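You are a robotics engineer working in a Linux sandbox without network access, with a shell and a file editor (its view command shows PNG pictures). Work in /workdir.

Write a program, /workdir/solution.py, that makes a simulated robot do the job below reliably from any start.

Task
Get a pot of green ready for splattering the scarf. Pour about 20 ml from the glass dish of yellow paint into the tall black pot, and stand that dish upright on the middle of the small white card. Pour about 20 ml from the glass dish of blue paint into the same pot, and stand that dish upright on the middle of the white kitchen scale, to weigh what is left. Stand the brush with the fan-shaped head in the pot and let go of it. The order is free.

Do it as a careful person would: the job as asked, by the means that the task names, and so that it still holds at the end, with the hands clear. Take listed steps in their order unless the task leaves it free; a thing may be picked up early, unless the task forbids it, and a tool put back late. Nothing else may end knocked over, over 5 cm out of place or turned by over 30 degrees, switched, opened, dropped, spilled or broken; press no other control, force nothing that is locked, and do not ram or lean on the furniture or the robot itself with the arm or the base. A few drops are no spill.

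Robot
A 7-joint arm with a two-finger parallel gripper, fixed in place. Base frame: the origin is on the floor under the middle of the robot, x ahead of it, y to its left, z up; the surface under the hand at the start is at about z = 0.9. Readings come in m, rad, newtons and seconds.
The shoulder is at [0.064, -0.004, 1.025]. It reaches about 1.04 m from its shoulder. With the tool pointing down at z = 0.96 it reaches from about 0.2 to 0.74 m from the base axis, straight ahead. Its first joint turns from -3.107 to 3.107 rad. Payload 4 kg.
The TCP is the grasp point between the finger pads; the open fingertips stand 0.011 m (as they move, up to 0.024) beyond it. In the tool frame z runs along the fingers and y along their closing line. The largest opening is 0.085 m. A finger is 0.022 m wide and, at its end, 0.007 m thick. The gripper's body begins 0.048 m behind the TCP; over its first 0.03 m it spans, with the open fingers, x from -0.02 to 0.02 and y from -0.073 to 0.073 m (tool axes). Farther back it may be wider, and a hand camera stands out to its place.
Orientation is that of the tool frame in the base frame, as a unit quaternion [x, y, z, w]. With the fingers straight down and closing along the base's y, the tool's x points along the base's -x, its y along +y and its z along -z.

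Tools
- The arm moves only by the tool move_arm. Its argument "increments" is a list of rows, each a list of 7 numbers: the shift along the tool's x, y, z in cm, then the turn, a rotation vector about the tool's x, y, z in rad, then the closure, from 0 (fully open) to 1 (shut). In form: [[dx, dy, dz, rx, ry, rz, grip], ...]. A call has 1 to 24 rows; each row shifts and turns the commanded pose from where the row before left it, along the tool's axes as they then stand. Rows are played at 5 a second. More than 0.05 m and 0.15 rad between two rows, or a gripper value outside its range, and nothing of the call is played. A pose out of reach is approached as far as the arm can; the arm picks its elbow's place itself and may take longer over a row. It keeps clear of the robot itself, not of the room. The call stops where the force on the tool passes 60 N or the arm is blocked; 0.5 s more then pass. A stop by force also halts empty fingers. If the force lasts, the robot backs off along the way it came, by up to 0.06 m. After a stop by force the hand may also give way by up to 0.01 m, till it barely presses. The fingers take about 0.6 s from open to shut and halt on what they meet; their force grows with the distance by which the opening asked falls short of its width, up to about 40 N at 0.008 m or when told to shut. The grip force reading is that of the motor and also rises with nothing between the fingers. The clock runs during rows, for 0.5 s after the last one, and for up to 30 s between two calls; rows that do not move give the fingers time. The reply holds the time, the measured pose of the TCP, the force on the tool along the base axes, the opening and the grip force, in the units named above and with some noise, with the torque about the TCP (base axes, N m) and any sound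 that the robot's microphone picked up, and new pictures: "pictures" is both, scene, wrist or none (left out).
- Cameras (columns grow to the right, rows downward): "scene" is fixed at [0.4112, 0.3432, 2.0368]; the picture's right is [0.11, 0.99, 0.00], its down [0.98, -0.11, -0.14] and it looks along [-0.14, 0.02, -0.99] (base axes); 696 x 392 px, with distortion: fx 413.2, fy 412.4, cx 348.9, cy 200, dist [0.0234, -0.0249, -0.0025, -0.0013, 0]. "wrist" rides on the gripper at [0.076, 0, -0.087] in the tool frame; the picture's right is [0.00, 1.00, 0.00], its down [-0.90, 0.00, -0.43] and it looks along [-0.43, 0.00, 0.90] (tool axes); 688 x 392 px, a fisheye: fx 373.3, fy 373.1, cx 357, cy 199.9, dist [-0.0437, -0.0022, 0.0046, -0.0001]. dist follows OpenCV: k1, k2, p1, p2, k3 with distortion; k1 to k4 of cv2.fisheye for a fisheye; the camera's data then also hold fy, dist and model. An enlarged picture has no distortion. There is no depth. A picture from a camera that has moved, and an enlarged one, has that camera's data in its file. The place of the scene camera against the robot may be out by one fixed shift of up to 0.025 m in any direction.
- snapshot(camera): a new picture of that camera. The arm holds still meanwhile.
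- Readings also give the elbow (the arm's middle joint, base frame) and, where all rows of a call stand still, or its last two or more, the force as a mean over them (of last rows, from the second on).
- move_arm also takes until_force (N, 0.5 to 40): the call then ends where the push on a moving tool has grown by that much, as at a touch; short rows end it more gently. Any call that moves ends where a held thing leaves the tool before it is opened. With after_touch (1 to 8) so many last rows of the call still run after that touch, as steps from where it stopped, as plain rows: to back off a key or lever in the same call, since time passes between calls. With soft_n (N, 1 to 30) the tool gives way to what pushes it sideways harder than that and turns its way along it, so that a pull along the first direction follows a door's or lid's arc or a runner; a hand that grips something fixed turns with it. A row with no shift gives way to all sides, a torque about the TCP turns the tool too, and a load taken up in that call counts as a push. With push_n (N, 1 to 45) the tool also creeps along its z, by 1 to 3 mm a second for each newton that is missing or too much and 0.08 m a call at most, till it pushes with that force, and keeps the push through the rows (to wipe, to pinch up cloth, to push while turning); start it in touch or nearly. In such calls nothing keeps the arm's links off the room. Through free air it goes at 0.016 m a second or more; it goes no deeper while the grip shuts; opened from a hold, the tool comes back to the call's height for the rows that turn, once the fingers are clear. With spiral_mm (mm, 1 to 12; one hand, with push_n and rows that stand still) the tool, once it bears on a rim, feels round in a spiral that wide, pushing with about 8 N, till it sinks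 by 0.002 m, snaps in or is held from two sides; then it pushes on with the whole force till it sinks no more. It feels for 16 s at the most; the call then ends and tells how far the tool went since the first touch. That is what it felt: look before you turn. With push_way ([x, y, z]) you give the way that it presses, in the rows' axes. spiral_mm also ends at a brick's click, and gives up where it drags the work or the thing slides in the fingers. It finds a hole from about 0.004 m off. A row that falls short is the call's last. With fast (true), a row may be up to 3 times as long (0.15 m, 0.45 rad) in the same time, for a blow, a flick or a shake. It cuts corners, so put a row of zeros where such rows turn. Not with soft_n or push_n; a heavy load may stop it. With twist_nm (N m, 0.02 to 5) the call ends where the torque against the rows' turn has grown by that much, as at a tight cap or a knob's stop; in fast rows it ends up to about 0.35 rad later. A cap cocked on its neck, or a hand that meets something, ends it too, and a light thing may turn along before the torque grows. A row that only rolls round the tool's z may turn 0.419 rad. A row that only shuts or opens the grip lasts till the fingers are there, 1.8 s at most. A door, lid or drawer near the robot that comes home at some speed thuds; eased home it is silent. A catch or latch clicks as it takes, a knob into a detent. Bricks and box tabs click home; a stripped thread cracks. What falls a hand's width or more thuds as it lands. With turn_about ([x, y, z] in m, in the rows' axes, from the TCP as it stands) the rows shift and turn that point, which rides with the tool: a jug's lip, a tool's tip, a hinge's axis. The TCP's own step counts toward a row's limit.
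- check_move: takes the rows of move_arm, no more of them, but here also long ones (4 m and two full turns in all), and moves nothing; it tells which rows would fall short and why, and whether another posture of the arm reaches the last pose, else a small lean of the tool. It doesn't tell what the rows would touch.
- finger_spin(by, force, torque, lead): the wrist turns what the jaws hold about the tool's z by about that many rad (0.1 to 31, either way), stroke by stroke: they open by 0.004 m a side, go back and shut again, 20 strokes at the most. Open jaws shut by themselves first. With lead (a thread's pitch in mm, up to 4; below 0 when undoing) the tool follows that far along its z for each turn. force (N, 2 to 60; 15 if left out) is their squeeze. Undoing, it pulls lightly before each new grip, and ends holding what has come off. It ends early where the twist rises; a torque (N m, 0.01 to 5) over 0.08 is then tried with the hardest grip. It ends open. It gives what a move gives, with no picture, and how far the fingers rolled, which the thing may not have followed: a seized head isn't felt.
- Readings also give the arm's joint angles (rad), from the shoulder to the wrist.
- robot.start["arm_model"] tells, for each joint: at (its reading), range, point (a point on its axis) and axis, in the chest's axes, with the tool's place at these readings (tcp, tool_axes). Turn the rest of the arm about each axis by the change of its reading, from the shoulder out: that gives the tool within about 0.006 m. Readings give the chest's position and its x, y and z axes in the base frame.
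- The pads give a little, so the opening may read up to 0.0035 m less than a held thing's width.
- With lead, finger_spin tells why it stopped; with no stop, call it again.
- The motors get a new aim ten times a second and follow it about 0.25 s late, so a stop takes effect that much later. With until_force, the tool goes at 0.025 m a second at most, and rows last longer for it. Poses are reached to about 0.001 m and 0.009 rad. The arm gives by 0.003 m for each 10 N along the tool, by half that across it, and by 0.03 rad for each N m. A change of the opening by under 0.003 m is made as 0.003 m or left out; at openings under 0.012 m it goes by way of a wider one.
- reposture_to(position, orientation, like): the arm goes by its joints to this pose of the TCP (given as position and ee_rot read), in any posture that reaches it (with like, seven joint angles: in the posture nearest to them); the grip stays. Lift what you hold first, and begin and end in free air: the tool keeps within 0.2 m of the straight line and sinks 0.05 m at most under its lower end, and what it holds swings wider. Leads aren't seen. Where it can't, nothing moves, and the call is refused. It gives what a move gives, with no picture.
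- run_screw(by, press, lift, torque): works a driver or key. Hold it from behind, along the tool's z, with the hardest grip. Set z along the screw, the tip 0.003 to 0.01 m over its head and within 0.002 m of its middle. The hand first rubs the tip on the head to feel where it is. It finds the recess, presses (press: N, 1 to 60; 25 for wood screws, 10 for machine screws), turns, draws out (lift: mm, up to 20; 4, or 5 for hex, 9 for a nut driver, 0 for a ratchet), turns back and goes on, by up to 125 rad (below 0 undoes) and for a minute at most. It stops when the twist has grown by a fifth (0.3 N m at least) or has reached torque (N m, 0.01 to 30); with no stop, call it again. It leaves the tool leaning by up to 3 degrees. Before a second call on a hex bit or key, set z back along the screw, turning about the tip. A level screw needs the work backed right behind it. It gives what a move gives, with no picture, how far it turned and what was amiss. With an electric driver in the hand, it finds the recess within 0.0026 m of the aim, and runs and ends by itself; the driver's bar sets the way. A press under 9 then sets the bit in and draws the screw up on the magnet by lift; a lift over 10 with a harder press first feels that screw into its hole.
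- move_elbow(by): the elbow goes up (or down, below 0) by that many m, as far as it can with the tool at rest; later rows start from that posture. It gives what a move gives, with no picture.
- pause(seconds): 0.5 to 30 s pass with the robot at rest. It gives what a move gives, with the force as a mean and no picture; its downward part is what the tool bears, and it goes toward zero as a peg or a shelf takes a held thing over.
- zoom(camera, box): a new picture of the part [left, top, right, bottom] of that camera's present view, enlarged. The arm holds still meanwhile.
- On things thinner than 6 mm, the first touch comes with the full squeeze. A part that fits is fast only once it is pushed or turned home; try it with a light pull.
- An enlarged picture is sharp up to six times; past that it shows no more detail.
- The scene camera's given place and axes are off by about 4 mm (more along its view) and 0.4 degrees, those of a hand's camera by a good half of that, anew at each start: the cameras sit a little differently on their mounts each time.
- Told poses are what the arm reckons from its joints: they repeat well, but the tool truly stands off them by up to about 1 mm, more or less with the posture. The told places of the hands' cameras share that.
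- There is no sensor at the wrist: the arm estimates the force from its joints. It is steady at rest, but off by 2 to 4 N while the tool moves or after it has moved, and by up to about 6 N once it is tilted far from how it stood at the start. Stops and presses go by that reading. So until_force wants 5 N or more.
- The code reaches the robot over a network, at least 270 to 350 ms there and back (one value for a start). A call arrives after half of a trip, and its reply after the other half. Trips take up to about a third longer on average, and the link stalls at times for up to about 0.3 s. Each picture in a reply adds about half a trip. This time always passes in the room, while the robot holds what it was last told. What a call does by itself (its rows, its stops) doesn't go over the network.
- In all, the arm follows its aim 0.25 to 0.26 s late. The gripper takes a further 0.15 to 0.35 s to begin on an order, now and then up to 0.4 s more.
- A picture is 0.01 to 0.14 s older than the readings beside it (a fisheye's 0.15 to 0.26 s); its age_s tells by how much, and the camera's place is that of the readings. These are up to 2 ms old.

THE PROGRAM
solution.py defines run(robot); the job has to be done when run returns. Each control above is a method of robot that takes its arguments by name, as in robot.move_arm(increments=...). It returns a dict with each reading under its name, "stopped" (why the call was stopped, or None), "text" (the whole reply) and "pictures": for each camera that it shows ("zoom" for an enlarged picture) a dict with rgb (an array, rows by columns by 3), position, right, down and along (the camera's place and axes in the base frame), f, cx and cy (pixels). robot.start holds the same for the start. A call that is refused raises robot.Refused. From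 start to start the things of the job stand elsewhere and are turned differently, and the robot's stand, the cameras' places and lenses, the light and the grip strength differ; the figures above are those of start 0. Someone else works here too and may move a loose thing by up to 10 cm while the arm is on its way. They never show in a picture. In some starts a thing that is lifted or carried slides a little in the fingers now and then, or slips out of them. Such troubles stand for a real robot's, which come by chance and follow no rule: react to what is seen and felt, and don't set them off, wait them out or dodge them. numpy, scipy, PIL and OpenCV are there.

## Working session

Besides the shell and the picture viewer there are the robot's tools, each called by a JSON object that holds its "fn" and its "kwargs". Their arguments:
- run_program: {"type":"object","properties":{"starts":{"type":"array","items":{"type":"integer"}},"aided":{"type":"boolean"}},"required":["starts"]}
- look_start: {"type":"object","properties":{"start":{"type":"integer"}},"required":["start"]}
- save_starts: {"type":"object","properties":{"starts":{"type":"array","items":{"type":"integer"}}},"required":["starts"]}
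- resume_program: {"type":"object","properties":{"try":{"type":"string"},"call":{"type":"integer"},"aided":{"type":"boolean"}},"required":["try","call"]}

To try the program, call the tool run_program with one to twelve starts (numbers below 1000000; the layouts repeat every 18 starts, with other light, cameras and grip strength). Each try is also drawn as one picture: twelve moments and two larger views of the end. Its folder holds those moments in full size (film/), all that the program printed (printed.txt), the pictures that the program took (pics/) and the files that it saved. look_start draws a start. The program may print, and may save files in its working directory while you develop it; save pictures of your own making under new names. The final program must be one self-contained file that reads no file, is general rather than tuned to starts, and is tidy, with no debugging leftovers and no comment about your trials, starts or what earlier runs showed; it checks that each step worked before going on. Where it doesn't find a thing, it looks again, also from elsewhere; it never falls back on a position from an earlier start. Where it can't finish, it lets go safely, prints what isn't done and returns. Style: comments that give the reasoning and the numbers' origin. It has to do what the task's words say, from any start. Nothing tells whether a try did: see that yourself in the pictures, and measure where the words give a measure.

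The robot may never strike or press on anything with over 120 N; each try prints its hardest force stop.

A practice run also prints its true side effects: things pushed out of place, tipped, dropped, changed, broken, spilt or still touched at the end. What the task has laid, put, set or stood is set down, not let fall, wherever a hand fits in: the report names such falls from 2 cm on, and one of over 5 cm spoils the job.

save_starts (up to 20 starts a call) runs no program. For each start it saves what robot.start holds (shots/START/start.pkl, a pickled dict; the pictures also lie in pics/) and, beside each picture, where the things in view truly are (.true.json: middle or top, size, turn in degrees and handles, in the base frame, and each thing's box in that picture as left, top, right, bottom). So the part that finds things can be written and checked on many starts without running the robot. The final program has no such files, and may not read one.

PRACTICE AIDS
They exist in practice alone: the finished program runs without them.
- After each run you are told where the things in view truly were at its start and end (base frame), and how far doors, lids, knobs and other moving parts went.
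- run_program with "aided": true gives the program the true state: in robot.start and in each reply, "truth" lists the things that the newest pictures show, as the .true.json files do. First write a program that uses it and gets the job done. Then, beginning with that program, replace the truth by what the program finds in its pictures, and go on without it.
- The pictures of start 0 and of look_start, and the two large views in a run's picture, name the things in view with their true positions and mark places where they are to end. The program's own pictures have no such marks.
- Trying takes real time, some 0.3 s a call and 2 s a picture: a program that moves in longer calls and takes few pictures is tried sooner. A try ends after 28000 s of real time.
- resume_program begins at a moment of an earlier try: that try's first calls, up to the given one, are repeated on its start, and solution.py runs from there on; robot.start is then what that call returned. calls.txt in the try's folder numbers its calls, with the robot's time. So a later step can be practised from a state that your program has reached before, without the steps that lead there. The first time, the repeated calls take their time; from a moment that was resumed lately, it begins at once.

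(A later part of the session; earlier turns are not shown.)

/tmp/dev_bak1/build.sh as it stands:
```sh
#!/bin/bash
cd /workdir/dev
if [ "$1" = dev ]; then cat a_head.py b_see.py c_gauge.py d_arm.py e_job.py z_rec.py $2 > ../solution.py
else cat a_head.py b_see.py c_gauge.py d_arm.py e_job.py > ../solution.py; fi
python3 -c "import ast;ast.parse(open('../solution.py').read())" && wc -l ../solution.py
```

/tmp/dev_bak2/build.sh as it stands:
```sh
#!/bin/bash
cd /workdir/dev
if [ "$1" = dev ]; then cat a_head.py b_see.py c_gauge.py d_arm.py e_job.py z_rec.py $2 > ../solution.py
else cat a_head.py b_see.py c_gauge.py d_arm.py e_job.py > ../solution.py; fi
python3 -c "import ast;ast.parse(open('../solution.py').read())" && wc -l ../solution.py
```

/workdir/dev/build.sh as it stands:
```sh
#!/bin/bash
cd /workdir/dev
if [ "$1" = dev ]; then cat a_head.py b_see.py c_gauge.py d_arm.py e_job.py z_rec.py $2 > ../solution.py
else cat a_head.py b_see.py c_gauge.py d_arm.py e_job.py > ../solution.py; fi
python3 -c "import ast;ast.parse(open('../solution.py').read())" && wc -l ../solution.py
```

```bash
cd /workdir; dev/build.sh; awk 'length>100' solution.py; diff dev/final_v3.py solution.py; python3 -m pyflakes solution.py 2>&1 | head; md5sum solution.py; cp solution.py dev/final_v4.py
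```

```text
1233 ../solution.py
32a33
> HANDLE_WIDTHS = {0.050: 0.0067, 0.100: 0.0081, 0.130: 0.0071}     # by distance from the tail
36a38
> TIPS = np.array([0.0, 0.0, 0.023])            # of nearly shut fingers, in the tool frame
410a413,433
> def handle_pitch(picture, from_tail):
>     """The lean at which a held brush is level.
> 
>     The brush turns in the camera's own plane, so only the handle's width tells:
>     of all pitches, the one that puts both of its sides on edges in the picture.
>     """
>     along, across = np.arange(0.03, 0.09, 0.0005), np.linspace(-1.2, 1.2, 241)    # 100 to a width
>     widths = np.interp(from_tail + along, *zip(*HANDLE_WIDTHS.items()))
>     sideways = np.outer(widths, across)[..., None] * picture.axes[:, 1]
> 
>     def fit(pitch):
>         middle = picture.tcp + (TIPS + np.outer(along, tool_axes(0.0, pitch)[0])) @ picture.axes.T
>         rgb, inside = picture.colours(middle[:, None] + sideways)
>         steps = np.abs(ndimage.gaussian_filter1d(rgb, 1.5, axis=1, order=1)).sum(-1)
>         edges = np.tanh(steps[inside.all(1)] / 10)    # a dark ground must not outweigh the rest
>         pairs = ndimage.uniform_filter1d(edges[:, :-100] * edges[:, 100:], 15, axis=0)
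>         return pairs.max(1).mean() if len(pairs) else 0.0
> 
>     return max(np.radians(np.arange(-25, 56)), key=fit)
> 
> 
725a749
> HANDLE_BOX = [297, 0, 417, 160]     # and where a held brush's handle does
779a804
>         self.level_lean = LEAN    # the lean at which it is level
781d805
<         self.level_lean = LEAN    # the lean at which it is level,
785c809,810
<         self.head = None          # a held brush's head in the tool frame
---
>         self.from_tail = None     # where a held brush is gripped,
>         self.pitch_error = 0.0    # and by how much the camera misreads its pitch
1045a1071,1079
>     def head(self):
>         """A held brush's head in the tool frame."""
>         return TIPS + (BRUSH_LENGTH - self.from_tail) * tool_axes(0.0, self.level_lean)[0]
> 
>     def droop(self):
>         """By how much a held brush has turned in the fingers, head down."""
>         pitch = handle_pitch(self.arm.picture("wrist", HANDLE_BOX), self.from_tail)
>         return pitch - self.pitch_error - self.level_lean
> 
1053,1054c1087
<             return Pose(at_height(spot, TABLE_Z), yaw + wrap(brush.yaw - yaw), lean,
<                         pivot=(0.0, 0.0, 0.023))      # the tips of nearly shut fingers
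---
>             return Pose(at_height(spot, TABLE_Z), yaw + wrap(brush.yaw - yaw), lean, pivot=TIPS)
1066c1099
<         from_tail = BRUSH_LENGTH / 2 - apart(pose.point, brush.point)
---
>         self.from_tail = BRUSH_LENGTH / 2 - apart(pose.point, brush.point)
1069c1102
<         pose = grasp(brush, pose.yaw, pose.lean, from_tail)
---
>         pose = grasp(brush, pose.yaw, pose.lean, self.from_tail)
1079,1080d1111
<         head = brush.point + BRUSH_LENGTH / 2 * heading(brush.yaw)
<         self.head = (head - self.arm.pose.tcp) @ self.arm.pose.axes * [1, 0, 1]
1081a1113,1115
>         # The brush still lies level, which tells the camera's error on its mount.
>         self.level_lean, self.pitch_error = self.arm.pose.lean, 0.0
>         self.pitch_error = self.droop()
1088a1123
>         The head enters on that side too, which leaves it 4 cm to swing in.
1090c1125
<         yaw, flat = outward(pot.point) + turn, self.taken_from.lean
---
>         yaw, flat = outward(pot.point) + turn, self.level_lean
1094,1096c1129,1131
<                 (POT_TOP + 0.025, -0.008), (POT_FLOOR + 0.05, 0.009), (POT_FLOOR - 0.015, 0.021))]
<         return [Pose(heads[0], yaw, flat, pivot=self.head)] + [
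<             Pose(head, yaw, flat - np.radians(78), pivot=self.head) for head in heads]
---
>                 (POT_TOP + 0.025, 0.009), (POT_FLOOR + 0.05, 0.009), (POT_FLOOR - 0.015, 0.021))]
>         return [Pose(heads[0], yaw, flat, pivot=self.head())] + [
>             Pose(head, yaw, flat - np.radians(78), pivot=self.head()) for head in heads]
1101a1137,1139
>         droop = self.droop()
>         if abs(droop) > np.radians(5):        # less may be the reading's own error
>             self.level_lean += droop
1108,1110c1146,1153
<         for pose in (flat, upright, above):
<             self.arm.move(pose)
<         self.arm.move(inside, speed=0.08)
---
>         self.arm.move(flat)
>         self.arm.move(upright)
>         # It may turn on the way, or be turned by the rim.  The pale room is a poor ground
>         # to read that against, so the hand goes back to where it looks down.
>         for pose, speed in ((above, 0.22), (inside, 0.08)):
>             self.arm.move(pose, speed=speed)
>             if self.droop() > np.radians(10):
>                 self.doubt("the held brush")
1112c1155
<         if self.arm.pose.where(self.head)[2] > POT_FLOOR + 0.03:     # it may slide in the grip
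---
>         if self.arm.pose.where(self.head())[2] > POT_FLOOR + 0.03:     # it may slide in the grip
1133c1176
<         lowest = pose.where(self.head)[2] if load == "brush" else pose.tcp[2] - 0.03
---
>         lowest = pose.where(self.head())[2] if load == "brush" else pose.tcp[2] - 0.03
python3.13: No module named pyflakes
f971d772afa73dc94c19643e3812ff32  solution.py
```

{"fn": "run_program", "kwargs": {"starts": [512,513,514,515,516,517,518,519,520,521,522,523]}}

```text
start 512: the program ran to its end; ended at 302 s after 142 calls; force stops 0; side effects: none; picture: runs/047_start512/film.png
truly, at the start (base frame, m): yellow paint dish middle [0.489, 0.338, 0.918], turned 137.0 degrees; brush pot middle [0.339, 0.432, 0.962], turned 122.0 degrees; blank gift card middle [0.645, -0.04, 0.9], turned -95.0 degrees; blue paint dish middle [0.25, 0.488, 0.918], turned -132.0 degrees; kitchen scale pan top [0.126, 0.578, 0.918], turned -45.0 degrees; fan brush middle [0.443, 0.158, 0.904], turned 118.0 degrees; kitchen scale tare button middle [0.091, 0.466, 0.919], slid to -0.0 (shut 0.0, open 0.002)
truly, at the end (base frame, m): yellow paint dish middle [0.647, -0.037, 0.919], turned 101.0 degrees; brush pot middle [0.339, 0.432, 0.962], turned 122.0 degrees; blank gift card middle [0.645, -0.04, 0.9], turned -95.0 degrees; blue paint dish middle [0.125, 0.581, 0.936], turned -56.0 degrees; kitchen scale pan top [0.126, 0.578, 0.918], turned -45.0 degrees; fan brush middle [0.329, 0.448, 0.995], turned -59.0 degrees; kitchen scale tare button middle [0.091, 0.466, 0.919], slid to -0.0 (shut 0.0, open 0.002); kitchen scale middle [0.113, 0.566, 0.909], turned -45.0 degrees
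truly, parts that move: kitchen scale tare button slides from 0 (shut) to 2 (open) mm: -0 at the start, -0 to -0 on the way, -0 at the end
By its level, about 20 ml of the yellow is poured; the dish stands 3 mm from the middle of the card.
By its level, about 19 ml of the blue is poured; the dish stands 3 mm from the middle of the scale.
Trouble: the brush has slipped out of the fingers.
The brush stands in the pot.

start 513: the program ran to its end; ended at 269 s after 125 calls; force stops 0; side effects: none; picture: runs/047_start513/film.png
truly, at the start (base frame, m): yellow paint dish middle [0.547, 0.292, 0.918], turned 36.0 degrees; brush pot middle [0.435, 0.398, 0.962], turned 130.0 degrees; blank gift card middle [0.655, 0.105, 0.9], turned 63.0 degrees; blue paint dish middle [0.29, 0.467, 0.918], turned -129.0 degrees; kitchen scale pan top [0.161, 0.543, 0.918], turned -45.0 degrees; fan brush middle [0.283, 0.253, 0.904], turned 131.0 degrees; kitchen scale tare button middle [0.127, 0.431, 0.919], slid to -0.0 (shut 0.0, open 0.002); kitchen scale middle [0.148, 0.53, 0.909], turned -45.0 degrees
truly, at the end (base frame, m): yellow paint dish middle [0.656, 0.103, 0.919], turned 15.0 degrees; brush pot middle [0.435, 0.398, 0.962], turned 130.0 degrees; blank gift card middle [0.655, 0.105, 0.9], turned 63.0 degrees; blue paint dish middle [0.162, 0.541, 0.936], turned -164.0 degrees; kitchen scale pan top [0.161, 0.543, 0.918], turned -45.0 degrees; fan brush middle [0.43, 0.415, 0.994], turned -74.0 degrees; kitchen scale tare button middle [0.127, 0.431, 0.919], slid to -0.0 (shut 0.0, open 0.002); kitchen scale middle [0.148, 0.53, 0.909], turned -45.0 degrees
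truly, parts that move: kitchen scale tare button slides from 0 (shut) to 2 (open) mm: -0 at the start, -0 to -0 on the way, -0 at the end
By its level, about 21 ml of the yellow is poured; the dish stands 2 mm from the middle of the card.
By its level, about 18 ml of the blue is poured; the dish stands 2 mm from the middle of the scale.
The brush stands in the pot.

start 514: the program ran to its end; ended at 298 s after 138 calls; force stops 0; side effects: none; picture: runs/047_start514/film.png
truly, at the start (base frame, m): yellow paint dish middle [0.472, 0.249, 0.918], turned -154.0 degrees; brush pot middle [0.36, 0.338, 0.962], turned 142.0 degrees; blank gift card middle [0.501, 0.103, 0.9], turned -151.0 degrees; blue paint dish middle [0.206, 0.429, 0.918], turned -121.0 degrees; kitchen scale pan top [0.09, 0.543, 0.918], turned -45.0 degrees; fan brush middle [0.313, 0.227, 0.904], turned -36.0 degrees
truly, at the end (base frame, m): yellow paint dish middle [0.502, 0.104, 0.919], turned -152.0 degrees; brush pot middle [0.36, 0.338, 0.962], turned 142.0 degrees; blank gift card middle [0.501, 0.103, 0.9], turned -151.0 degrees; blue paint dish middle [0.091, 0.543, 0.936], turned -108.0 degrees; kitchen scale pan top [0.09, 0.543, 0.918], turned -45.0 degrees; fan brush middle [0.353, 0.354, 0.994], turned -67.0 degrees; kitchen scale tare button middle [0.056, 0.431, 0.919], slid to -0.0 (shut 0.0, open 0.002); kitchen scale middle [0.078, 0.53, 0.909], turned -45.0 degrees
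truly, parts that move: kitchen scale tare button slides from 0 (shut) to 2 (open) mm: -0 at the start, -0 to -0 on the way, -0 at the end
By its level, about 18 ml of the yellow is poured; the dish stands 1 mm from the middle of the card.
By its level, about 15 ml of the blue is poured; the dish stands 1 mm from the middle of the scale.
Trouble: brush seems to have been moved.
The brush stands in the pot.

start 515: the program ran to its end; ended at 263 s after 125 calls; force stops 0; side effects: none; picture: runs/047_start515/film.png
truly, at the start (base frame, m): yellow paint dish middle [0.532, 0.251, 0.918], turned 141.0 degrees; brush pot middle [0.418, 0.381, 0.962], turned 172.0 degrees; blank gift card middle [0.568, 0.012, 0.9], turned -14.0 degrees; blue paint dish middle [0.276, 0.448, 0.918], turned -66.0 degrees; kitchen scale pan top [0.126, 0.578, 0.918], turned -45.0 degrees; fan brush middle [0.329, 0.22, 0.904], turned 128.0 degrees
truly, at the end (base frame, m): yellow paint dish middle [0.57, 0.014, 0.919], turned 113.0 degrees; brush pot middle [0.418, 0.381, 0.962], turned 172.0 degrees; blank gift card middle [0.568, 0.012, 0.9], turned -14.0 degrees; blue paint dish middle [0.124, 0.58, 0.936], turned -48.0 degrees; kitchen scale pan top [0.126, 0.578, 0.918], turned -45.0 degrees; fan brush middle [0.414, 0.398, 0.994], turned -73.0 degrees; kitchen scale tare button middle [0.091, 0.466, 0.919], slid to -0.0 (shut 0.0, open 0.002); kitchen scale middle [0.113, 0.566, 0.909], turned -45.0 degrees
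truly, parts that move: kitchen scale tare button slides from 0 (shut) to 2 (open) mm: -0 at the start, -0 to -0 on the way, -0 at the end
By its level, about 21 ml of the yellow is poured; the dish stands 1 mm from the middle of the card.
By its level, about 17 ml of the blue is poured; the dish stands 2 mm from the middle of the scale.
The brush stands in the pot.

start 516: the program ran to its end; ended at 321 s after 149 calls; force stops 0; side effects: none; picture: runs/047_start516/film.png
truly, at the start (base frame, m): yellow paint dish middle [0.621, -0.104, 0.918], turned -4.0 degrees; brush pot middle [0.549, -0.01, 0.962], turned -86.0 degrees; blank gift card middle [0.586, -0.432, 0.9], turned -19.0 degrees; blue paint dish middle [0.56, 0.133, 0.918], turned -174.0 degrees; kitchen scale pan top [0.548, 0.32, 0.918], turned -90.0 degrees; fan brush middle [0.463, -0.154, 0.904], turned 158.0 degrees
truly, at the end (base frame, m): yellow paint dish middle [0.589, -0.433, 0.919], turned -115.0 degrees; brush pot middle [0.549, -0.01, 0.962], turned -86.0 degrees; blank gift card middle [0.586, -0.432, 0.9], turned -19.0 degrees; blue paint dish middle [0.549, 0.321, 0.936], turned -161.0 degrees; kitchen scale pan top [0.548, 0.32, 0.918], turned -90.0 degrees; fan brush middle [0.556, 0.007, 0.995], turned -121.0 degrees; kitchen scale tare button middle [0.444, 0.265, 0.919], slid to -0.0 (shut 0.0, open 0.002); kitchen scale middle [0.53, 0.32, 0.909], turned -90.0 degrees
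truly, parts that move: kitchen scale tare button slides from 0 (shut) to 2 (open) mm: -0 at the start, -0 to -0 on the way, -0 at the end
By its level, about 16 ml of the yellow is poured; the dish stands 5 mm from the middle of the card.
Trouble: the blue dish had slid in the fingers.
By its level, about 13 ml of the blue is poured; the dish stands 1 mm from the middle of the scale.
The brush stands in the pot.

start 517: the program ran to its end; ended at 275 s after 127 calls; force stops 0; side effects: none; picture: runs/047_start517/film.png
truly, at the start (base frame, m): yellow paint dish middle [0.542, 0.364, 0.918], turned -128.0 degrees; brush pot middle [0.427, 0.44, 0.962], turned -119.0 degrees; blank gift card middle [0.749, 0.092, 0.9], turned 32.0 degrees; blue paint dish middle [0.353, 0.528, 0.918], turned 116.0 degrees; kitchen scale pan top [0.161, 0.614, 0.918], turned -45.0 degrees; fan brush middle [0.364, 0.257, 0.904], turned 167.0 degrees; kitchen scale tare button middle [0.126, 0.501, 0.919], slid to -0.0 (shut 0.0, open 0.002); kitchen scale middle [0.148, 0.601, 0.909], turned -45.0 degrees
truly, at the end (base frame, m): yellow paint dish middle [0.751, 0.09, 0.919], turned 172.0 degrees; brush pot middle [0.427, 0.44, 0.962], turned -119.0 degrees; blank gift card middle [0.749, 0.092, 0.9], turned 32.0 degrees; blue paint dish middle [0.164, 0.615, 0.936], turned -164.0 degrees; kitchen scale pan top [0.161, 0.614, 0.918], turned -45.0 degrees; fan brush middle [0.421, 0.455, 0.993], turned -68.0 degrees; kitchen scale tare button middle [0.126, 0.501, 0.919], slid to -0.0 (shut 0.0, open 0.002); kitchen scale middle [0.148, 0.601, 0.909], turned -45.0 degrees
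truly, parts that move: kitchen scale tare button slides from 0 (shut) to 2 (open) mm: -0 at the start, -0 to -0 on the way, -0 at the end
By its level, about 22 ml of the yellow is poured; the dish stands 1 mm from the middle of the card.
By its level, about 19 ml of the blue is poured; the dish stands 4 mm from the middle of the scale.
The brush stands in the pot.

start 518: the program ran to its end; ended at 463 s after 230 calls; force stops 0; side effects: none; picture: runs/047_start518/film.png
truly, at the start (base frame, m): yellow paint dish middle [0.554, 0.316, 0.918], turned 179.0 degrees; brush pot middle [0.471, 0.41, 0.962], turned -14.0 degrees; blank gift card middle [0.661, 0.205, 0.9], turned 157.0 degrees; blue paint dish middle [0.288, 0.483, 0.918], turned 53.0 degrees; kitchen scale pan top [0.161, 0.614, 0.918], turned -45.0 degrees; fan brush middle [0.478, 0.141, 0.904], turned 163.0 degrees
truly, at the end (base frame, m): yellow paint dish middle [0.659, 0.207, 0.919], turned 131.0 degrees; brush pot middle [0.471, 0.41, 0.962], turned -14.0 degrees; blank gift card middle [0.661, 0.205, 0.9], turned 157.0 degrees; blue paint dish middle [0.159, 0.614, 0.936], turned 66.0 degrees; kitchen scale pan top [0.161, 0.614, 0.918], turned -45.0 degrees; fan brush middle [0.464, 0.427, 0.995], turned -74.0 degrees; kitchen scale tare button middle [0.126, 0.501, 0.919], slid to -0.0 (shut 0.0, open 0.002); kitchen scale middle [0.148, 0.601, 0.909], turned -45.0 degrees
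truly, parts that move: kitchen scale tare button slides from 0 (shut) to 2 (open) mm: -0 at the start, -0 to -0 on the way, -0 at the end
By its level, about 19 ml of the yellow is poured; the dish stands 3 mm from the middle of the card.
Trouble: the blue dish had slid in the fingers.
Trouble: the blue dish had slid in the fingers.
Trouble: the arm does not get to its pose.
Trouble: the arm does not get to its pose.
Trouble: the blue dish had slid in the fingers.
Trouble: the blue dish had slid in the fingers.
By its level, about 19 ml of the blue is poured; the dish stands 3 mm from the middle of the scale.
The brush stands in the pot.

start 519: the program ran to its end; ended at 259 s after 124 calls; force stops 0; side effects: none; picture: runs/047_start519/film.png
truly, at the start (base frame, m): yellow paint dish middle [0.559, 0.228, 0.918], turned -56.0 degrees; brush pot middle [0.484, 0.343, 0.962], turned -67.0 degrees; blank gift card middle [0.656, 0.143, 0.9], turned -61.0 degrees; blue paint dish middle [0.307, 0.473, 0.918], turned -173.0 degrees; kitchen scale pan top [0.196, 0.578, 0.918], turned -45.0 degrees; fan brush middle [0.379, 0.267, 0.904], turned -21.0 degrees; kitchen scale tare button middle [0.162, 0.466, 0.919], slid to -0.0 (shut 0.0, open 0.002); kitchen scale middle [0.184, 0.566, 0.909], turned -45.0 degrees
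truly, at the end (base frame, m): yellow paint dish middle [0.657, 0.142, 0.919], turned -88.0 degrees; brush pot middle [0.484, 0.343, 0.962], turned -67.0 degrees; blank gift card middle [0.656, 0.143, 0.9], turned -61.0 degrees; blue paint dish middle [0.198, 0.578, 0.936], turned 161.0 degrees; kitchen scale pan top [0.196, 0.578, 0.918], turned -45.0 degrees; fan brush middle [0.482, 0.361, 0.994], turned -81.0 degrees; kitchen scale tare button middle [0.162, 0.466, 0.919], slid to -0.0 (shut 0.0, open 0.002); kitchen scale middle [0.184, 0.566, 0.909], turned -45.0 degrees
truly, parts that move: kitchen scale tare button slides from 0 (shut) to 2 (open) mm: -0 at the start, -0 to -0 on the way, -0 at the end
By its level, about 21 ml of the yellow is poured; the dish stands 1 mm from the middle of the card.
By its level, about 19 ml of the blue is poured; the dish stands 1 mm from the middle of the scale.
The brush stands in the pot.

start 520: the program ran to its end; ended at 483 s after 233 calls; force stops 0; side effects: none; picture: runs/047_start520/film.png
truly, at the start (base frame, m): yellow paint dish middle [0.543, 0.308, 0.918], turned 15.0 degrees; brush pot middle [0.421, 0.445, 0.962], turned -53.0 degrees; blank gift card middle [0.586, 0.09, 0.9], turned -2.0 degrees; blue paint dish middle [0.346, 0.54, 0.918], turned 148.0 degrees; kitchen scale pan top [0.161, 0.614, 0.918], turned -45.0 degrees; fan brush middle [0.295, 0.369, 0.904], turned -61.0 degrees
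truly, at the end (base frame, m): yellow paint dish middle [0.586, 0.092, 0.919], turned -5.0 degrees; brush pot middle [0.421, 0.445, 0.962], turned -53.0 degrees; blank gift card middle [0.586, 0.09, 0.9], turned -2.0 degrees; blue paint dish middle [0.162, 0.613, 0.936], turned -134.0 degrees; kitchen scale pan top [0.161, 0.614, 0.918], turned -45.0 degrees; fan brush middle [0.413, 0.461, 0.994], turned -68.0 degrees; kitchen scale tare button middle [0.127, 0.501, 0.919], slid to -0.0 (shut 0.0, open 0.002); kitchen scale middle [0.148, 0.601, 0.909], turned -45.0 degrees
truly, parts that move: kitchen scale tare button slides from 0 (shut) to 2 (open) mm: -0 at the start, -0 to -0 on the way, -0 at the end
Trouble: the yellow dish had slid in the fingers.
Trouble: the yellow dish had slid in the fingers.
Trouble: the arm does not get to its pose.
Trouble: the yellow dish had slid in the fingers.
By its level, about 21 ml of the yellow is poured; the dish stands 3 mm from the middle of the card.
By its level, about 16 ml of the blue is poured; the dish stands 2 mm from the middle of the scale.
Trouble: the brush has slipped out of the fingers.
The brush stands in the pot.

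start 521: the program ran to its end; ended at 272 s after 128 calls; force stops 0; side effects: none; picture: runs/047_start521/film.png
truly, at the start (base frame, m): yellow paint dish middle [0.511, 0.288, 0.918], turned 52.0 degrees; brush pot middle [0.4, 0.413, 0.962], turned -61.0 degrees; blank gift card middle [0.597, 0.097, 0.9], turned -126.0 degrees; blue paint dish middle [0.294, 0.535, 0.918], turned -170.0 degrees; kitchen scale pan top [0.126, 0.578, 0.918], turned -45.0 degrees; fan brush middle [0.268, 0.308, 0.904], turned -74.0 degrees; kitchen scale tare button middle [0.091, 0.466, 0.919], slid to -0.0 (shut 0.0, open 0.002); kitchen scale middle [0.113, 0.566, 0.909], turned -45.0 degrees
truly, at the end (base frame, m): yellow paint dish middle [0.599, 0.097, 0.919], turned 28.0 degrees; brush pot middle [0.4, 0.413, 0.962], turned -61.0 degrees; blank gift card middle [0.597, 0.097, 0.9], turned -126.0 degrees; blue paint dish middle [0.125, 0.579, 0.936], turned 177.0 degrees; kitchen scale pan top [0.126, 0.578, 0.918], turned -45.0 degrees; fan brush middle [0.396, 0.427, 0.992], turned -69.0 degrees; kitchen scale tare button middle [0.091, 0.466, 0.919], slid to -0.0 (shut 0.0, open 0.002); kitchen scale middle [0.113, 0.566, 0.909], turned -45.0 degrees
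truly, parts that move: kitchen scale tare button slides from 0 (shut) to 2 (open) mm: -0 at the start, -0 to -0 on the way, -0 at the end
By its level, about 20 ml of the yellow is poured; the dish stands 1 mm from the middle of the card.
By its level, about 18 ml of the blue is poured; the dish stands 3 mm from the middle of the scale.
The brush stands in the pot.

start 522: the program ran to its end; ended at 274 s after 126 calls; force stops 0; side effects: none; picture: runs/047_start522/film.png
truly, at the start (base frame, m): yellow paint dish middle [0.492, 0.355, 0.918], turned -130.0 degrees; brush pot middle [0.321, 0.43, 0.962], turned 74.0 degrees; blank gift card middle [0.552, 0.095, 0.9], turned -148.0 degrees; blue paint dish middle [0.266, 0.525, 0.918], turned 41.0 degrees; kitchen scale pan top [0.09, 0.614, 0.918], turned -45.0 degrees; fan brush middle [0.325, 0.243, 0.904], turned -59.0 degrees
truly, at the end (base frame, m): yellow paint dish middle [0.552, 0.099, 0.919], turned -154.0 degrees; brush pot middle [0.321, 0.43, 0.962], turned 74.0 degrees; blank gift card middle [0.552, 0.095, 0.9], turned -148.0 degrees; blue paint dish middle [0.088, 0.617, 0.936], turned 133.0 degrees; kitchen scale pan top [0.09, 0.614, 0.918], turned -45.0 degrees; fan brush middle [0.313, 0.447, 0.995], turned -60.0 degrees; kitchen scale tare button middle [0.056, 0.501, 0.919], slid to -0.0 (shut 0.0, open 0.002); kitchen scale middle [0.078, 0.601, 0.909], turned -45.0 degrees
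truly, parts that move: kitchen scale tare button slides from 0 (shut) to 2 (open) mm: -0 at the start, -0 to -0 on the way, -0 at the end
By its level, about 20 ml of the yellow is poured; the dish stands 5 mm from the middle of the card.
By its level, about 17 ml of the blue is poured; the dish stands 5 mm from the middle of the scale.
The brush stands in the pot.

start 523: the program ran to its end; ended at 296 s after 138 calls; force stops 0; side effects: none; picture: runs/047_start523/film.png
truly, at the start (base frame, m): yellow paint dish middle [0.555, 0.278, 0.918], turned -167.0 degrees; brush pot middle [0.463, 0.363, 0.962], turned 138.0 degrees; blank gift card middle [0.641, -0.053, 0.9], turned 149.0 degrees; blue paint dish middle [0.314, 0.429, 0.918], turned 154.0 degrees; kitchen scale pan top [0.161, 0.543, 0.918], turned -45.0 degrees; fan brush middle [0.281, 0.328, 0.904], turned 127.0 degrees; kitchen scale tare button middle [0.126, 0.431, 0.919], slid to -0.0 (shut 0.0, open 0.002); kitchen scale middle [0.148, 0.53, 0.909], turned -45.0 degrees
truly, at the end (base frame, m): yellow paint dish middle [0.641, -0.057, 0.919], turned 125.0 degrees; brush pot middle [0.463, 0.363, 0.962], turned 138.0 degrees; blank gift card middle [0.641, -0.053, 0.9], turned 149.0 degrees; blue paint dish middle [0.165, 0.543, 0.936], turned -176.0 degrees; kitchen scale pan top [0.161, 0.543, 0.918], turned -45.0 degrees; fan brush middle [0.462, 0.381, 0.995], turned -78.0 degrees; kitchen scale tare button middle [0.126, 0.431, 0.919], slid to -0.0 (shut 0.0, open 0.002); kitchen scale middle [0.148, 0.53, 0.909], turned -45.0 degrees
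truly, parts that move: kitchen scale tare button slides from 0 (shut) to 2 (open) mm: -0 at the start, -0 to -0 on the way, -0 at the end
By its level, about 21 ml of the yellow is poured; the dish stands 3 mm from the middle of the card.
By its level, about 18 ml of the blue is poured; the dish stands 3 mm from the middle of the scale.
Trouble: brush seems to have been moved.
The brush stands in the pot.
```

```bash
cd /workdir; cat dev/q6.py; python3 dev/q6.py 047
```

```text
import sys,glob,json
sys.dont_write_bytecode=True
import numpy as np
from PIL import Image, ImageDraw
sys.path.insert(0,'/workdir')
import solution as S
pan={200:(.126,.578,45),201:(.09,.614,45),202:(.498,.37,0),203:(.126,.508,45),204:(.448,.37,0),205:(.161,.543,45),206:(.126,.578,45),207:(.161,.543,45),208:(.09,.543,45),209:(.126,.578,45),210:(.548,.32,0),211:(.161,.614,45),212:(.161,.614,45),213:(.196,.578,45),214:(.161,.614,45),215:(.126,.578,45),216:(.09,.614,45),217:(.161,.543,45)}
pan={k%18:v for k,v in pan.items()}
ds=sorted(sum((glob.glob('/workdir/runs/'+a+'_start*') for a in sys.argv[1:]),[]))
n=len(ds)
W=Image.new('RGB',(6*230,-(-n//6)*290)); E=Image.new('RGB',(4*400,-(-n//4)*228))
for k,d in enumerate(ds):
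    s=int(d.split('start')[-1])
    fs=sorted(glob.glob(d+'/pics/*.png'))
    f=fs[max(i for i,f in enumerate(fs) if 'zoom' in f and i<len(fs)-1)+1]
    cam=json.load(open(f[:-4]+'.json'))
    p=S.Picture.__new__(S.Picture); p.data=cam; p.rgb=np.asarray(Image.open(f).convert('RGB'),np.float32); p.eye=np.asarray(cam['position'],float)
    x,y,a=pan[s%18]
    rgb,_=p.colours(S.Place([x,y,0.918],np.radians(a)).strip(np.linspace(0.09,-0.135,290),np.linspace(0.09,-0.09,230)))
    t=Image.fromarray(rgb.clip(0,255).astype('uint8')); ImageDraw.Draw(t).text((14,14),str(s),fill=(255,0,0))
    W.paste(t,(230*(k%6),290*(k//6)))
    im=Image.open(sorted(glob.glob(d+'/pics/*wrist.png'))[-1]).convert('RGB').resize((400,228),Image.LANCZOS)
    ImageDraw.Draw(im).text((20,4),str(s),fill=(255,0,0)); E.paste(im,(400*(k%4),228*(k//4)))
W.save('/workdir/m.png'); E.save('/workdir/m2.png')
```

View /workdir/m.png

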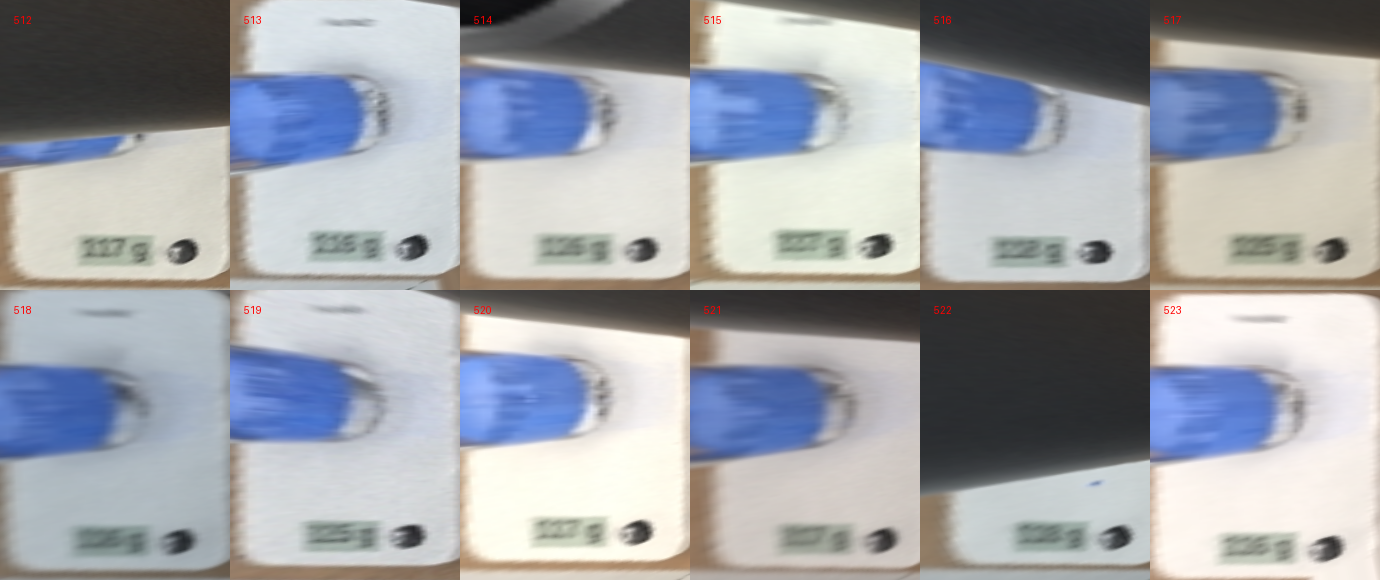

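View /workdir/m2.png

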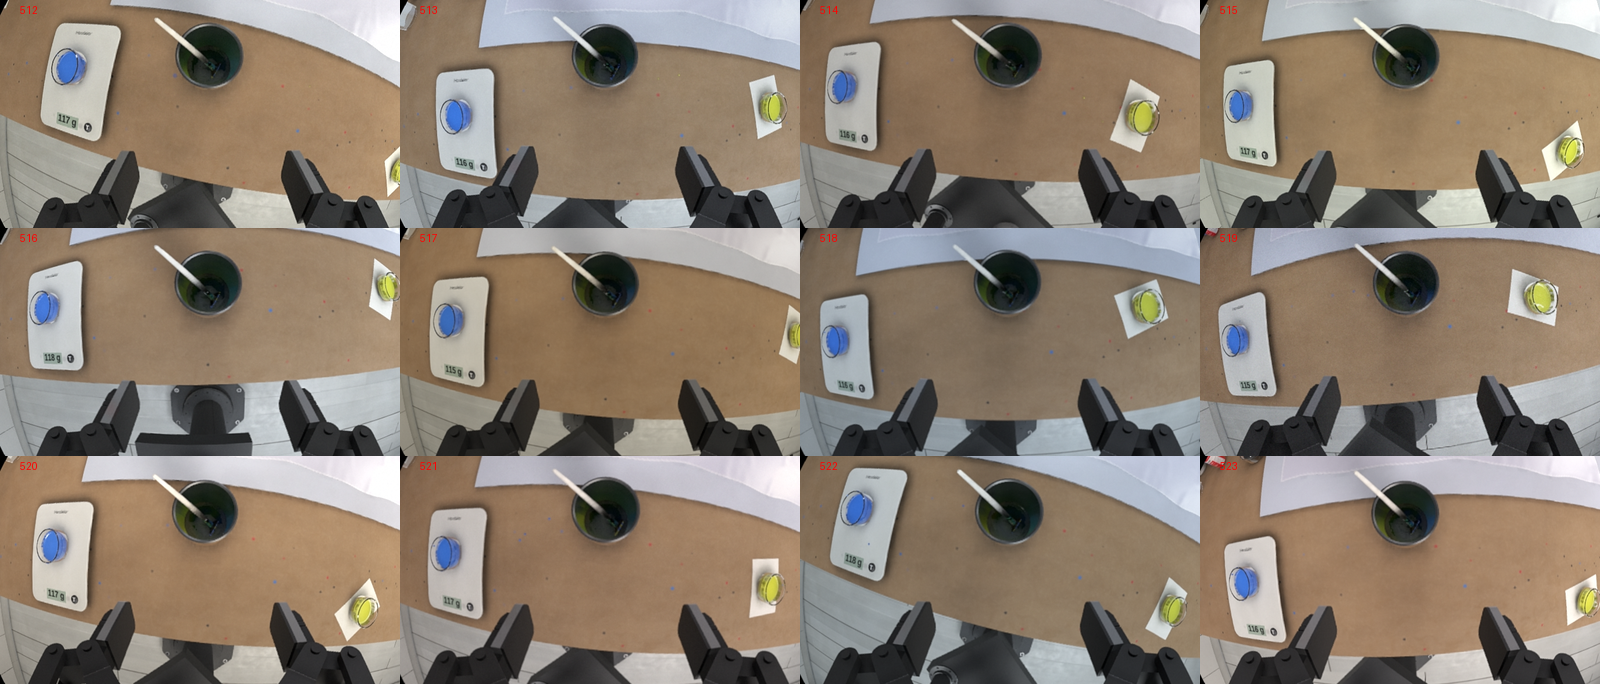

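```bash
cd /workdir; for s in 518 520; do echo $s; cat runs/047_start$s/calls.txt | awk '{printf "%s:%s:%s  ", $1,$2,$4} NR%8==0{print ""}' | sed -n 1,26p; echo; done; ls runs/047_start518/film runs/047_start520/film
```

```text
518
1:12.3:reposture_to  2:13.8:move_arm  3:14.1:snapshot  4:14.7:check_move  5:16.9:move_arm  6:19.2:move_arm  7:19.5:snapshot  8:21.1:move_arm  
9:24.1:move_arm  10:24.4:zoom  11:27.1:move_arm  12:32.2:move_arm  13:32.6:zoom  14:35.0:move_arm  15:35.4:snapshot  16:36.0:check_move  
17:40.7:move_arm  18:41.0:zoom  19:41.5:snapshot  20:43.1:move_arm  21:46.6:move_arm  22:50.0:move_arm  23:55.9:pause  24:61.1:move_arm  
25:65.0:pause  26:65.3:zoom  27:69.0:move_arm  28:72.4:move_arm  29:72.8:snapshot  30:74.3:zoom  31:74.9:check_move  32:76.7:move_arm  
33:79.0:move_arm  34:79.3:snapshot  35:83.3:move_arm  36:86.4:move_arm  37:88.4:move_arm  38:90.3:move_arm  39:90.7:zoom  40:93.1:move_arm  
41:95.0:move_arm  42:95.3:snapshot  43:96.8:snapshot  44:101.1:move_arm  45:101.4:snapshot  46:102.6:check_move  47:104.5:move_arm  48:106.8:move_arm  
49:107.2:snapshot  50:108.8:move_arm  51:111.8:move_arm  52:112.1:zoom  53:114.7:move_arm  54:119.8:move_arm  55:120.1:zoom  56:121.8:move_arm  
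57:123.3:move_arm  58:125.5:move_arm  59:129.4:move_arm  60:132.2:move_arm  61:134.2:move_arm  62:136.0:move_arm  63:138.0:move_arm  64:138.3:check_move  
65:139.8:move_arm  66:141.6:move_arm  67:142.0:snapshot  68:143.2:check_move  69:145.3:move_arm  70:147.5:move_arm  71:147.9:snapshot  72:149.5:move_arm  
73:152.5:move_arm  74:152.9:zoom  75:155.5:move_arm  76:160.5:move_arm  77:160.8:zoom  78:162.6:move_arm  79:164.1:move_arm  80:166.5:move_arm  
81:170.4:move_arm  82:173.2:move_arm  83:175.2:move_arm  84:177.0:move_arm  85:179.1:move_arm  86:179.4:check_move  87:180.9:move_arm  88:182.7:move_arm  
89:183.0:snapshot  90:184.2:check_move  91:186.2:move_arm  92:188.5:move_arm  93:188.9:snapshot  94:190.6:move_arm  95:193.7:move_arm  96:193.9:zoom  
97:196.6:move_arm  98:201.6:move_arm  99:201.9:zoom  100:204.7:move_arm  101:205.0:snapshot  102:206.5:check_move  103:211.1:move_arm  104:211.4:zoom  
105:213.4:move_arm  106:214.7:move_arm  107:216.2:move_arm  108:216.6:check_move  109:218.8:move_arm  110:221.0:move_arm  111:222.4:move_arm  112:222.8:check_move  
113:224.5:move_arm  114:224.9:zoom  115:226.4:move_arm  116:228.0:move_arm  117:231.8:move_arm  118:234.3:move_arm  119:238.1:move_arm  120:241.0:move_arm  
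121:243.0:move_arm  122:244.8:move_arm  123:247.1:move_arm  124:247.4:check_move  125:248.8:move_arm  126:250.7:move_arm  127:251.0:snapshot  128:252.1:check_move  
129:254.0:move_arm  130:256.3:move_arm  131:256.6:snapshot  132:258.2:move_arm  133:261.3:move_arm  134:261.6:zoom  135:263.7:move_arm  136:268.7:move_arm  
137:269.1:zoom  138:270.7:move_arm  139:272.2:move_arm  140:274.4:move_arm  141:278.3:move_arm  142:281.1:move_arm  143:283.1:move_arm  144:285.0:move_arm  
145:287.0:move_arm  146:287.4:check_move  147:288.9:move_arm  148:290.9:move_arm  149:291.2:snapshot  150:292.4:check_move  151:294.6:move_arm  152:296.9:move_arm  
153:297.2:snapshot  154:298.8:move_arm  155:301.9:move_arm  156:302.2:zoom  157:304.5:move_arm  158:309.5:move_arm  159:309.9:zoom  160:312.6:move_arm  
161:313.0:snapshot  162:314.4:check_move  163:319.1:move_arm  164:319.4:zoom  165:320.0:snapshot  166:321.7:move_arm  167:327.1:move_arm  168:333.0:pause  
169:337.8:move_arm  170:341.7:pause  171:342.0:zoom  172:346.2:move_arm  173:346.5:snapshot  174:347.5:zoom  175:348.1:check_move  176:350.3:move_arm  
177:352.6:move_arm  178:352.9:snapshot  179:356.9:move_arm  180:359.9:move_arm  181:362.1:move_arm  182:363.9:move_arm  183:364.2:zoom  184:366.5:move_arm  
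185:368.6:move_arm  186:368.9:snapshot  187:369.9:snapshot  188:375.2:move_arm  189:375.6:snapshot  190:377.5:check_move  191:381.5:move_arm  192:385.6:move_arm  
193:385.9:snapshot  194:388.5:move_arm  195:390.9:move_arm  196:391.3:snapshot  197:395.2:move_arm  198:397.0:move_arm  199:398.4:move_arm  200:400.4:move_arm  
201:400.8:zoom  202:406.3:move_arm  203:409.7:move_arm  204:413.2:move_arm  205:413.5:snapshot  206:414.2:zoom  207:414.9:check_move  208:418.3:move_arm  

520
1:11.4:reposture_to  2:12.8:move_arm  3:13.2:snapshot  4:13.8:check_move  5:15.7:move_arm  6:17.9:move_arm  7:18.3:snapshot  8:19.9:move_arm  
9:23.0:move_arm  10:23.3:zoom  11:25.9:move_arm  12:31.0:move_arm  13:31.3:zoom  14:34.0:move_arm  15:34.4:snapshot  16:35.0:check_move  
17:39.9:move_arm  18:40.2:zoom  19:42.4:move_arm  20:47.8:move_arm  21:50.3:move_arm  22:54.3:move_arm  23:57.7:move_arm  24:59.7:move_arm  
25:61.5:move_arm  26:63.8:move_arm  27:64.1:check_move  28:65.6:move_arm  29:67.8:move_arm  30:68.1:snapshot  31:68.8:check_move  32:70.6:move_arm  
33:72.9:move_arm  34:73.2:snapshot  35:74.9:move_arm  36:77.9:move_arm  37:78.2:zoom  38:81.0:move_arm  39:86.1:move_arm  40:86.4:zoom  
41:89.1:move_arm  42:89.5:snapshot  43:90.1:check_move  44:95.0:move_arm  45:95.3:zoom  46:97.6:move_arm  47:99.1:move_arm  48:104.5:move_arm  
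49:107.0:move_arm  50:110.8:move_arm  51:114.0:move_arm  52:116.1:move_arm  53:117.9:move_arm  54:120.0:move_arm  55:120.3:check_move  56:121.8:move_arm  
57:123.8:move_arm  58:124.1:snapshot  59:124.8:check_move  60:126.6:move_arm  61:129.0:move_arm  62:129.3:snapshot  63:130.9:move_arm  64:134.0:move_arm  
65:134.3:zoom  66:136.4:move_arm  67:141.4:move_arm  68:141.8:zoom  69:144.5:move_arm  70:144.8:snapshot  71:145.6:check_move  72:150.4:move_arm  
73:150.8:zoom  74:152.9:move_arm  75:154.1:move_arm  76:155.4:move_arm  77:155.7:check_move  78:157.3:move_arm  79:157.6:zoom  80:159.3:move_arm  
81:164.8:move_arm  82:167.0:move_arm  83:170.9:move_arm  84:173.9:move_arm  85:175.9:move_arm  86:177.9:move_arm  87:180.0:move_arm  88:180.3:check_move  
89:181.8:move_arm  90:183.8:move_arm  91:184.1:snapshot  92:184.8:check_move  93:186.6:move_arm  94:188.9:move_arm  95:189.4:snapshot  96:191.0:move_arm  
97:194.1:move_arm  98:194.4:zoom  99:197.0:move_arm  100:202.0:move_arm  101:202.3:zoom  102:205.1:move_arm  103:205.4:snapshot  104:206.1:check_move  
105:211.0:move_arm  106:211.3:zoom  107:211.9:snapshot  108:213.6:move_arm  109:217.0:move_arm  110:220.5:move_arm  111:226.3:pause  112:231.6:move_arm  
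113:235.4:pause  114:235.8:zoom  115:239.8:move_arm  116:243.7:move_arm  117:244.0:snapshot  118:245.4:zoom  119:246.0:check_move  120:248.0:move_arm  
121:250.3:move_arm  122:250.6:snapshot  123:254.6:move_arm  124:257.6:move_arm  125:259.5:move_arm  126:261.3:move_arm  127:261.7:zoom  128:263.9:move_arm  
129:266.0:move_arm  130:266.3:snapshot  131:267.9:snapshot  132:272.4:move_arm  133:272.7:snapshot  134:273.9:check_move  135:277.3:move_arm  136:279.6:move_arm  
137:279.9:snapshot  138:281.5:move_arm  139:284.6:move_arm  140:284.9:zoom  141:287.5:move_arm  142:292.5:move_arm  143:292.9:zoom  144:296.2:move_arm  
145:296.6:snapshot  146:297.2:check_move  147:302.0:move_arm  148:302.4:zoom  149:303.0:snapshot  150:304.6:move_arm  151:310.1:move_arm  152:315.9:pause  
153:320.8:move_arm  154:324.6:pause  155:324.9:zoom  156:328.7:move_arm  157:329.0:snapshot  158:330.0:zoom  159:330.6:check_move  160:332.7:move_arm  
161:334.7:move_arm  162:335.2:snapshot  163:339.2:move_arm  164:342.2:move_arm  165:344.4:move_arm  166:346.2:move_arm  167:346.6:zoom  168:348.9:move_arm  
169:350.9:move_arm  170:351.3:snapshot  171:352.2:snapshot  172:355.4:move_arm  173:355.8:snapshot  174:358.1:check_move  175:361.5:move_arm  176:364.9:move_arm  
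177:365.3:snapshot  178:368.1:move_arm  179:370.5:move_arm  180:370.9:snapshot  181:374.6:move_arm  182:376.4:move_arm  183:377.8:move_arm  184:379.9:move_arm  
185:380.2:zoom  186:383.4:move_arm  187:383.7:check_move  188:385.8:move_arm  189:388.0:move_arm  190:391.5:move_arm  191:394.9:move_arm  192:395.2:snapshot  
193:397.7:check_move  194:401.2:move_arm  195:404.6:move_arm  196:405.0:snapshot  197:408.0:move_arm  198:410.5:move_arm  199:410.8:snapshot  200:414.6:move_arm  
201:416.4:move_arm  202:417.9:move_arm  203:419.7:move_arm  204:420.1:zoom  205:425.7:move_arm  206:431.4:move_arm  207:431.7:snapshot  208:432.2:zoom  

runs/047_start518/film:
00_0s.png
01_32s.png
02_56s.png
03_79s.png
04_107s.png
05_138s.png
06_164s.png
07_205s.png
08_254s.png
09_319s.png
10_378s.png
11_463s.png

runs/047_start520/film:
00_0s.png
01_31s.png
02_54s.png
03_78s.png
04_111s.png
05_141s.png
06_171s.png
07_214s.png
08_272s.png
09_339s.png
10_398s.png
11_483s.png
```

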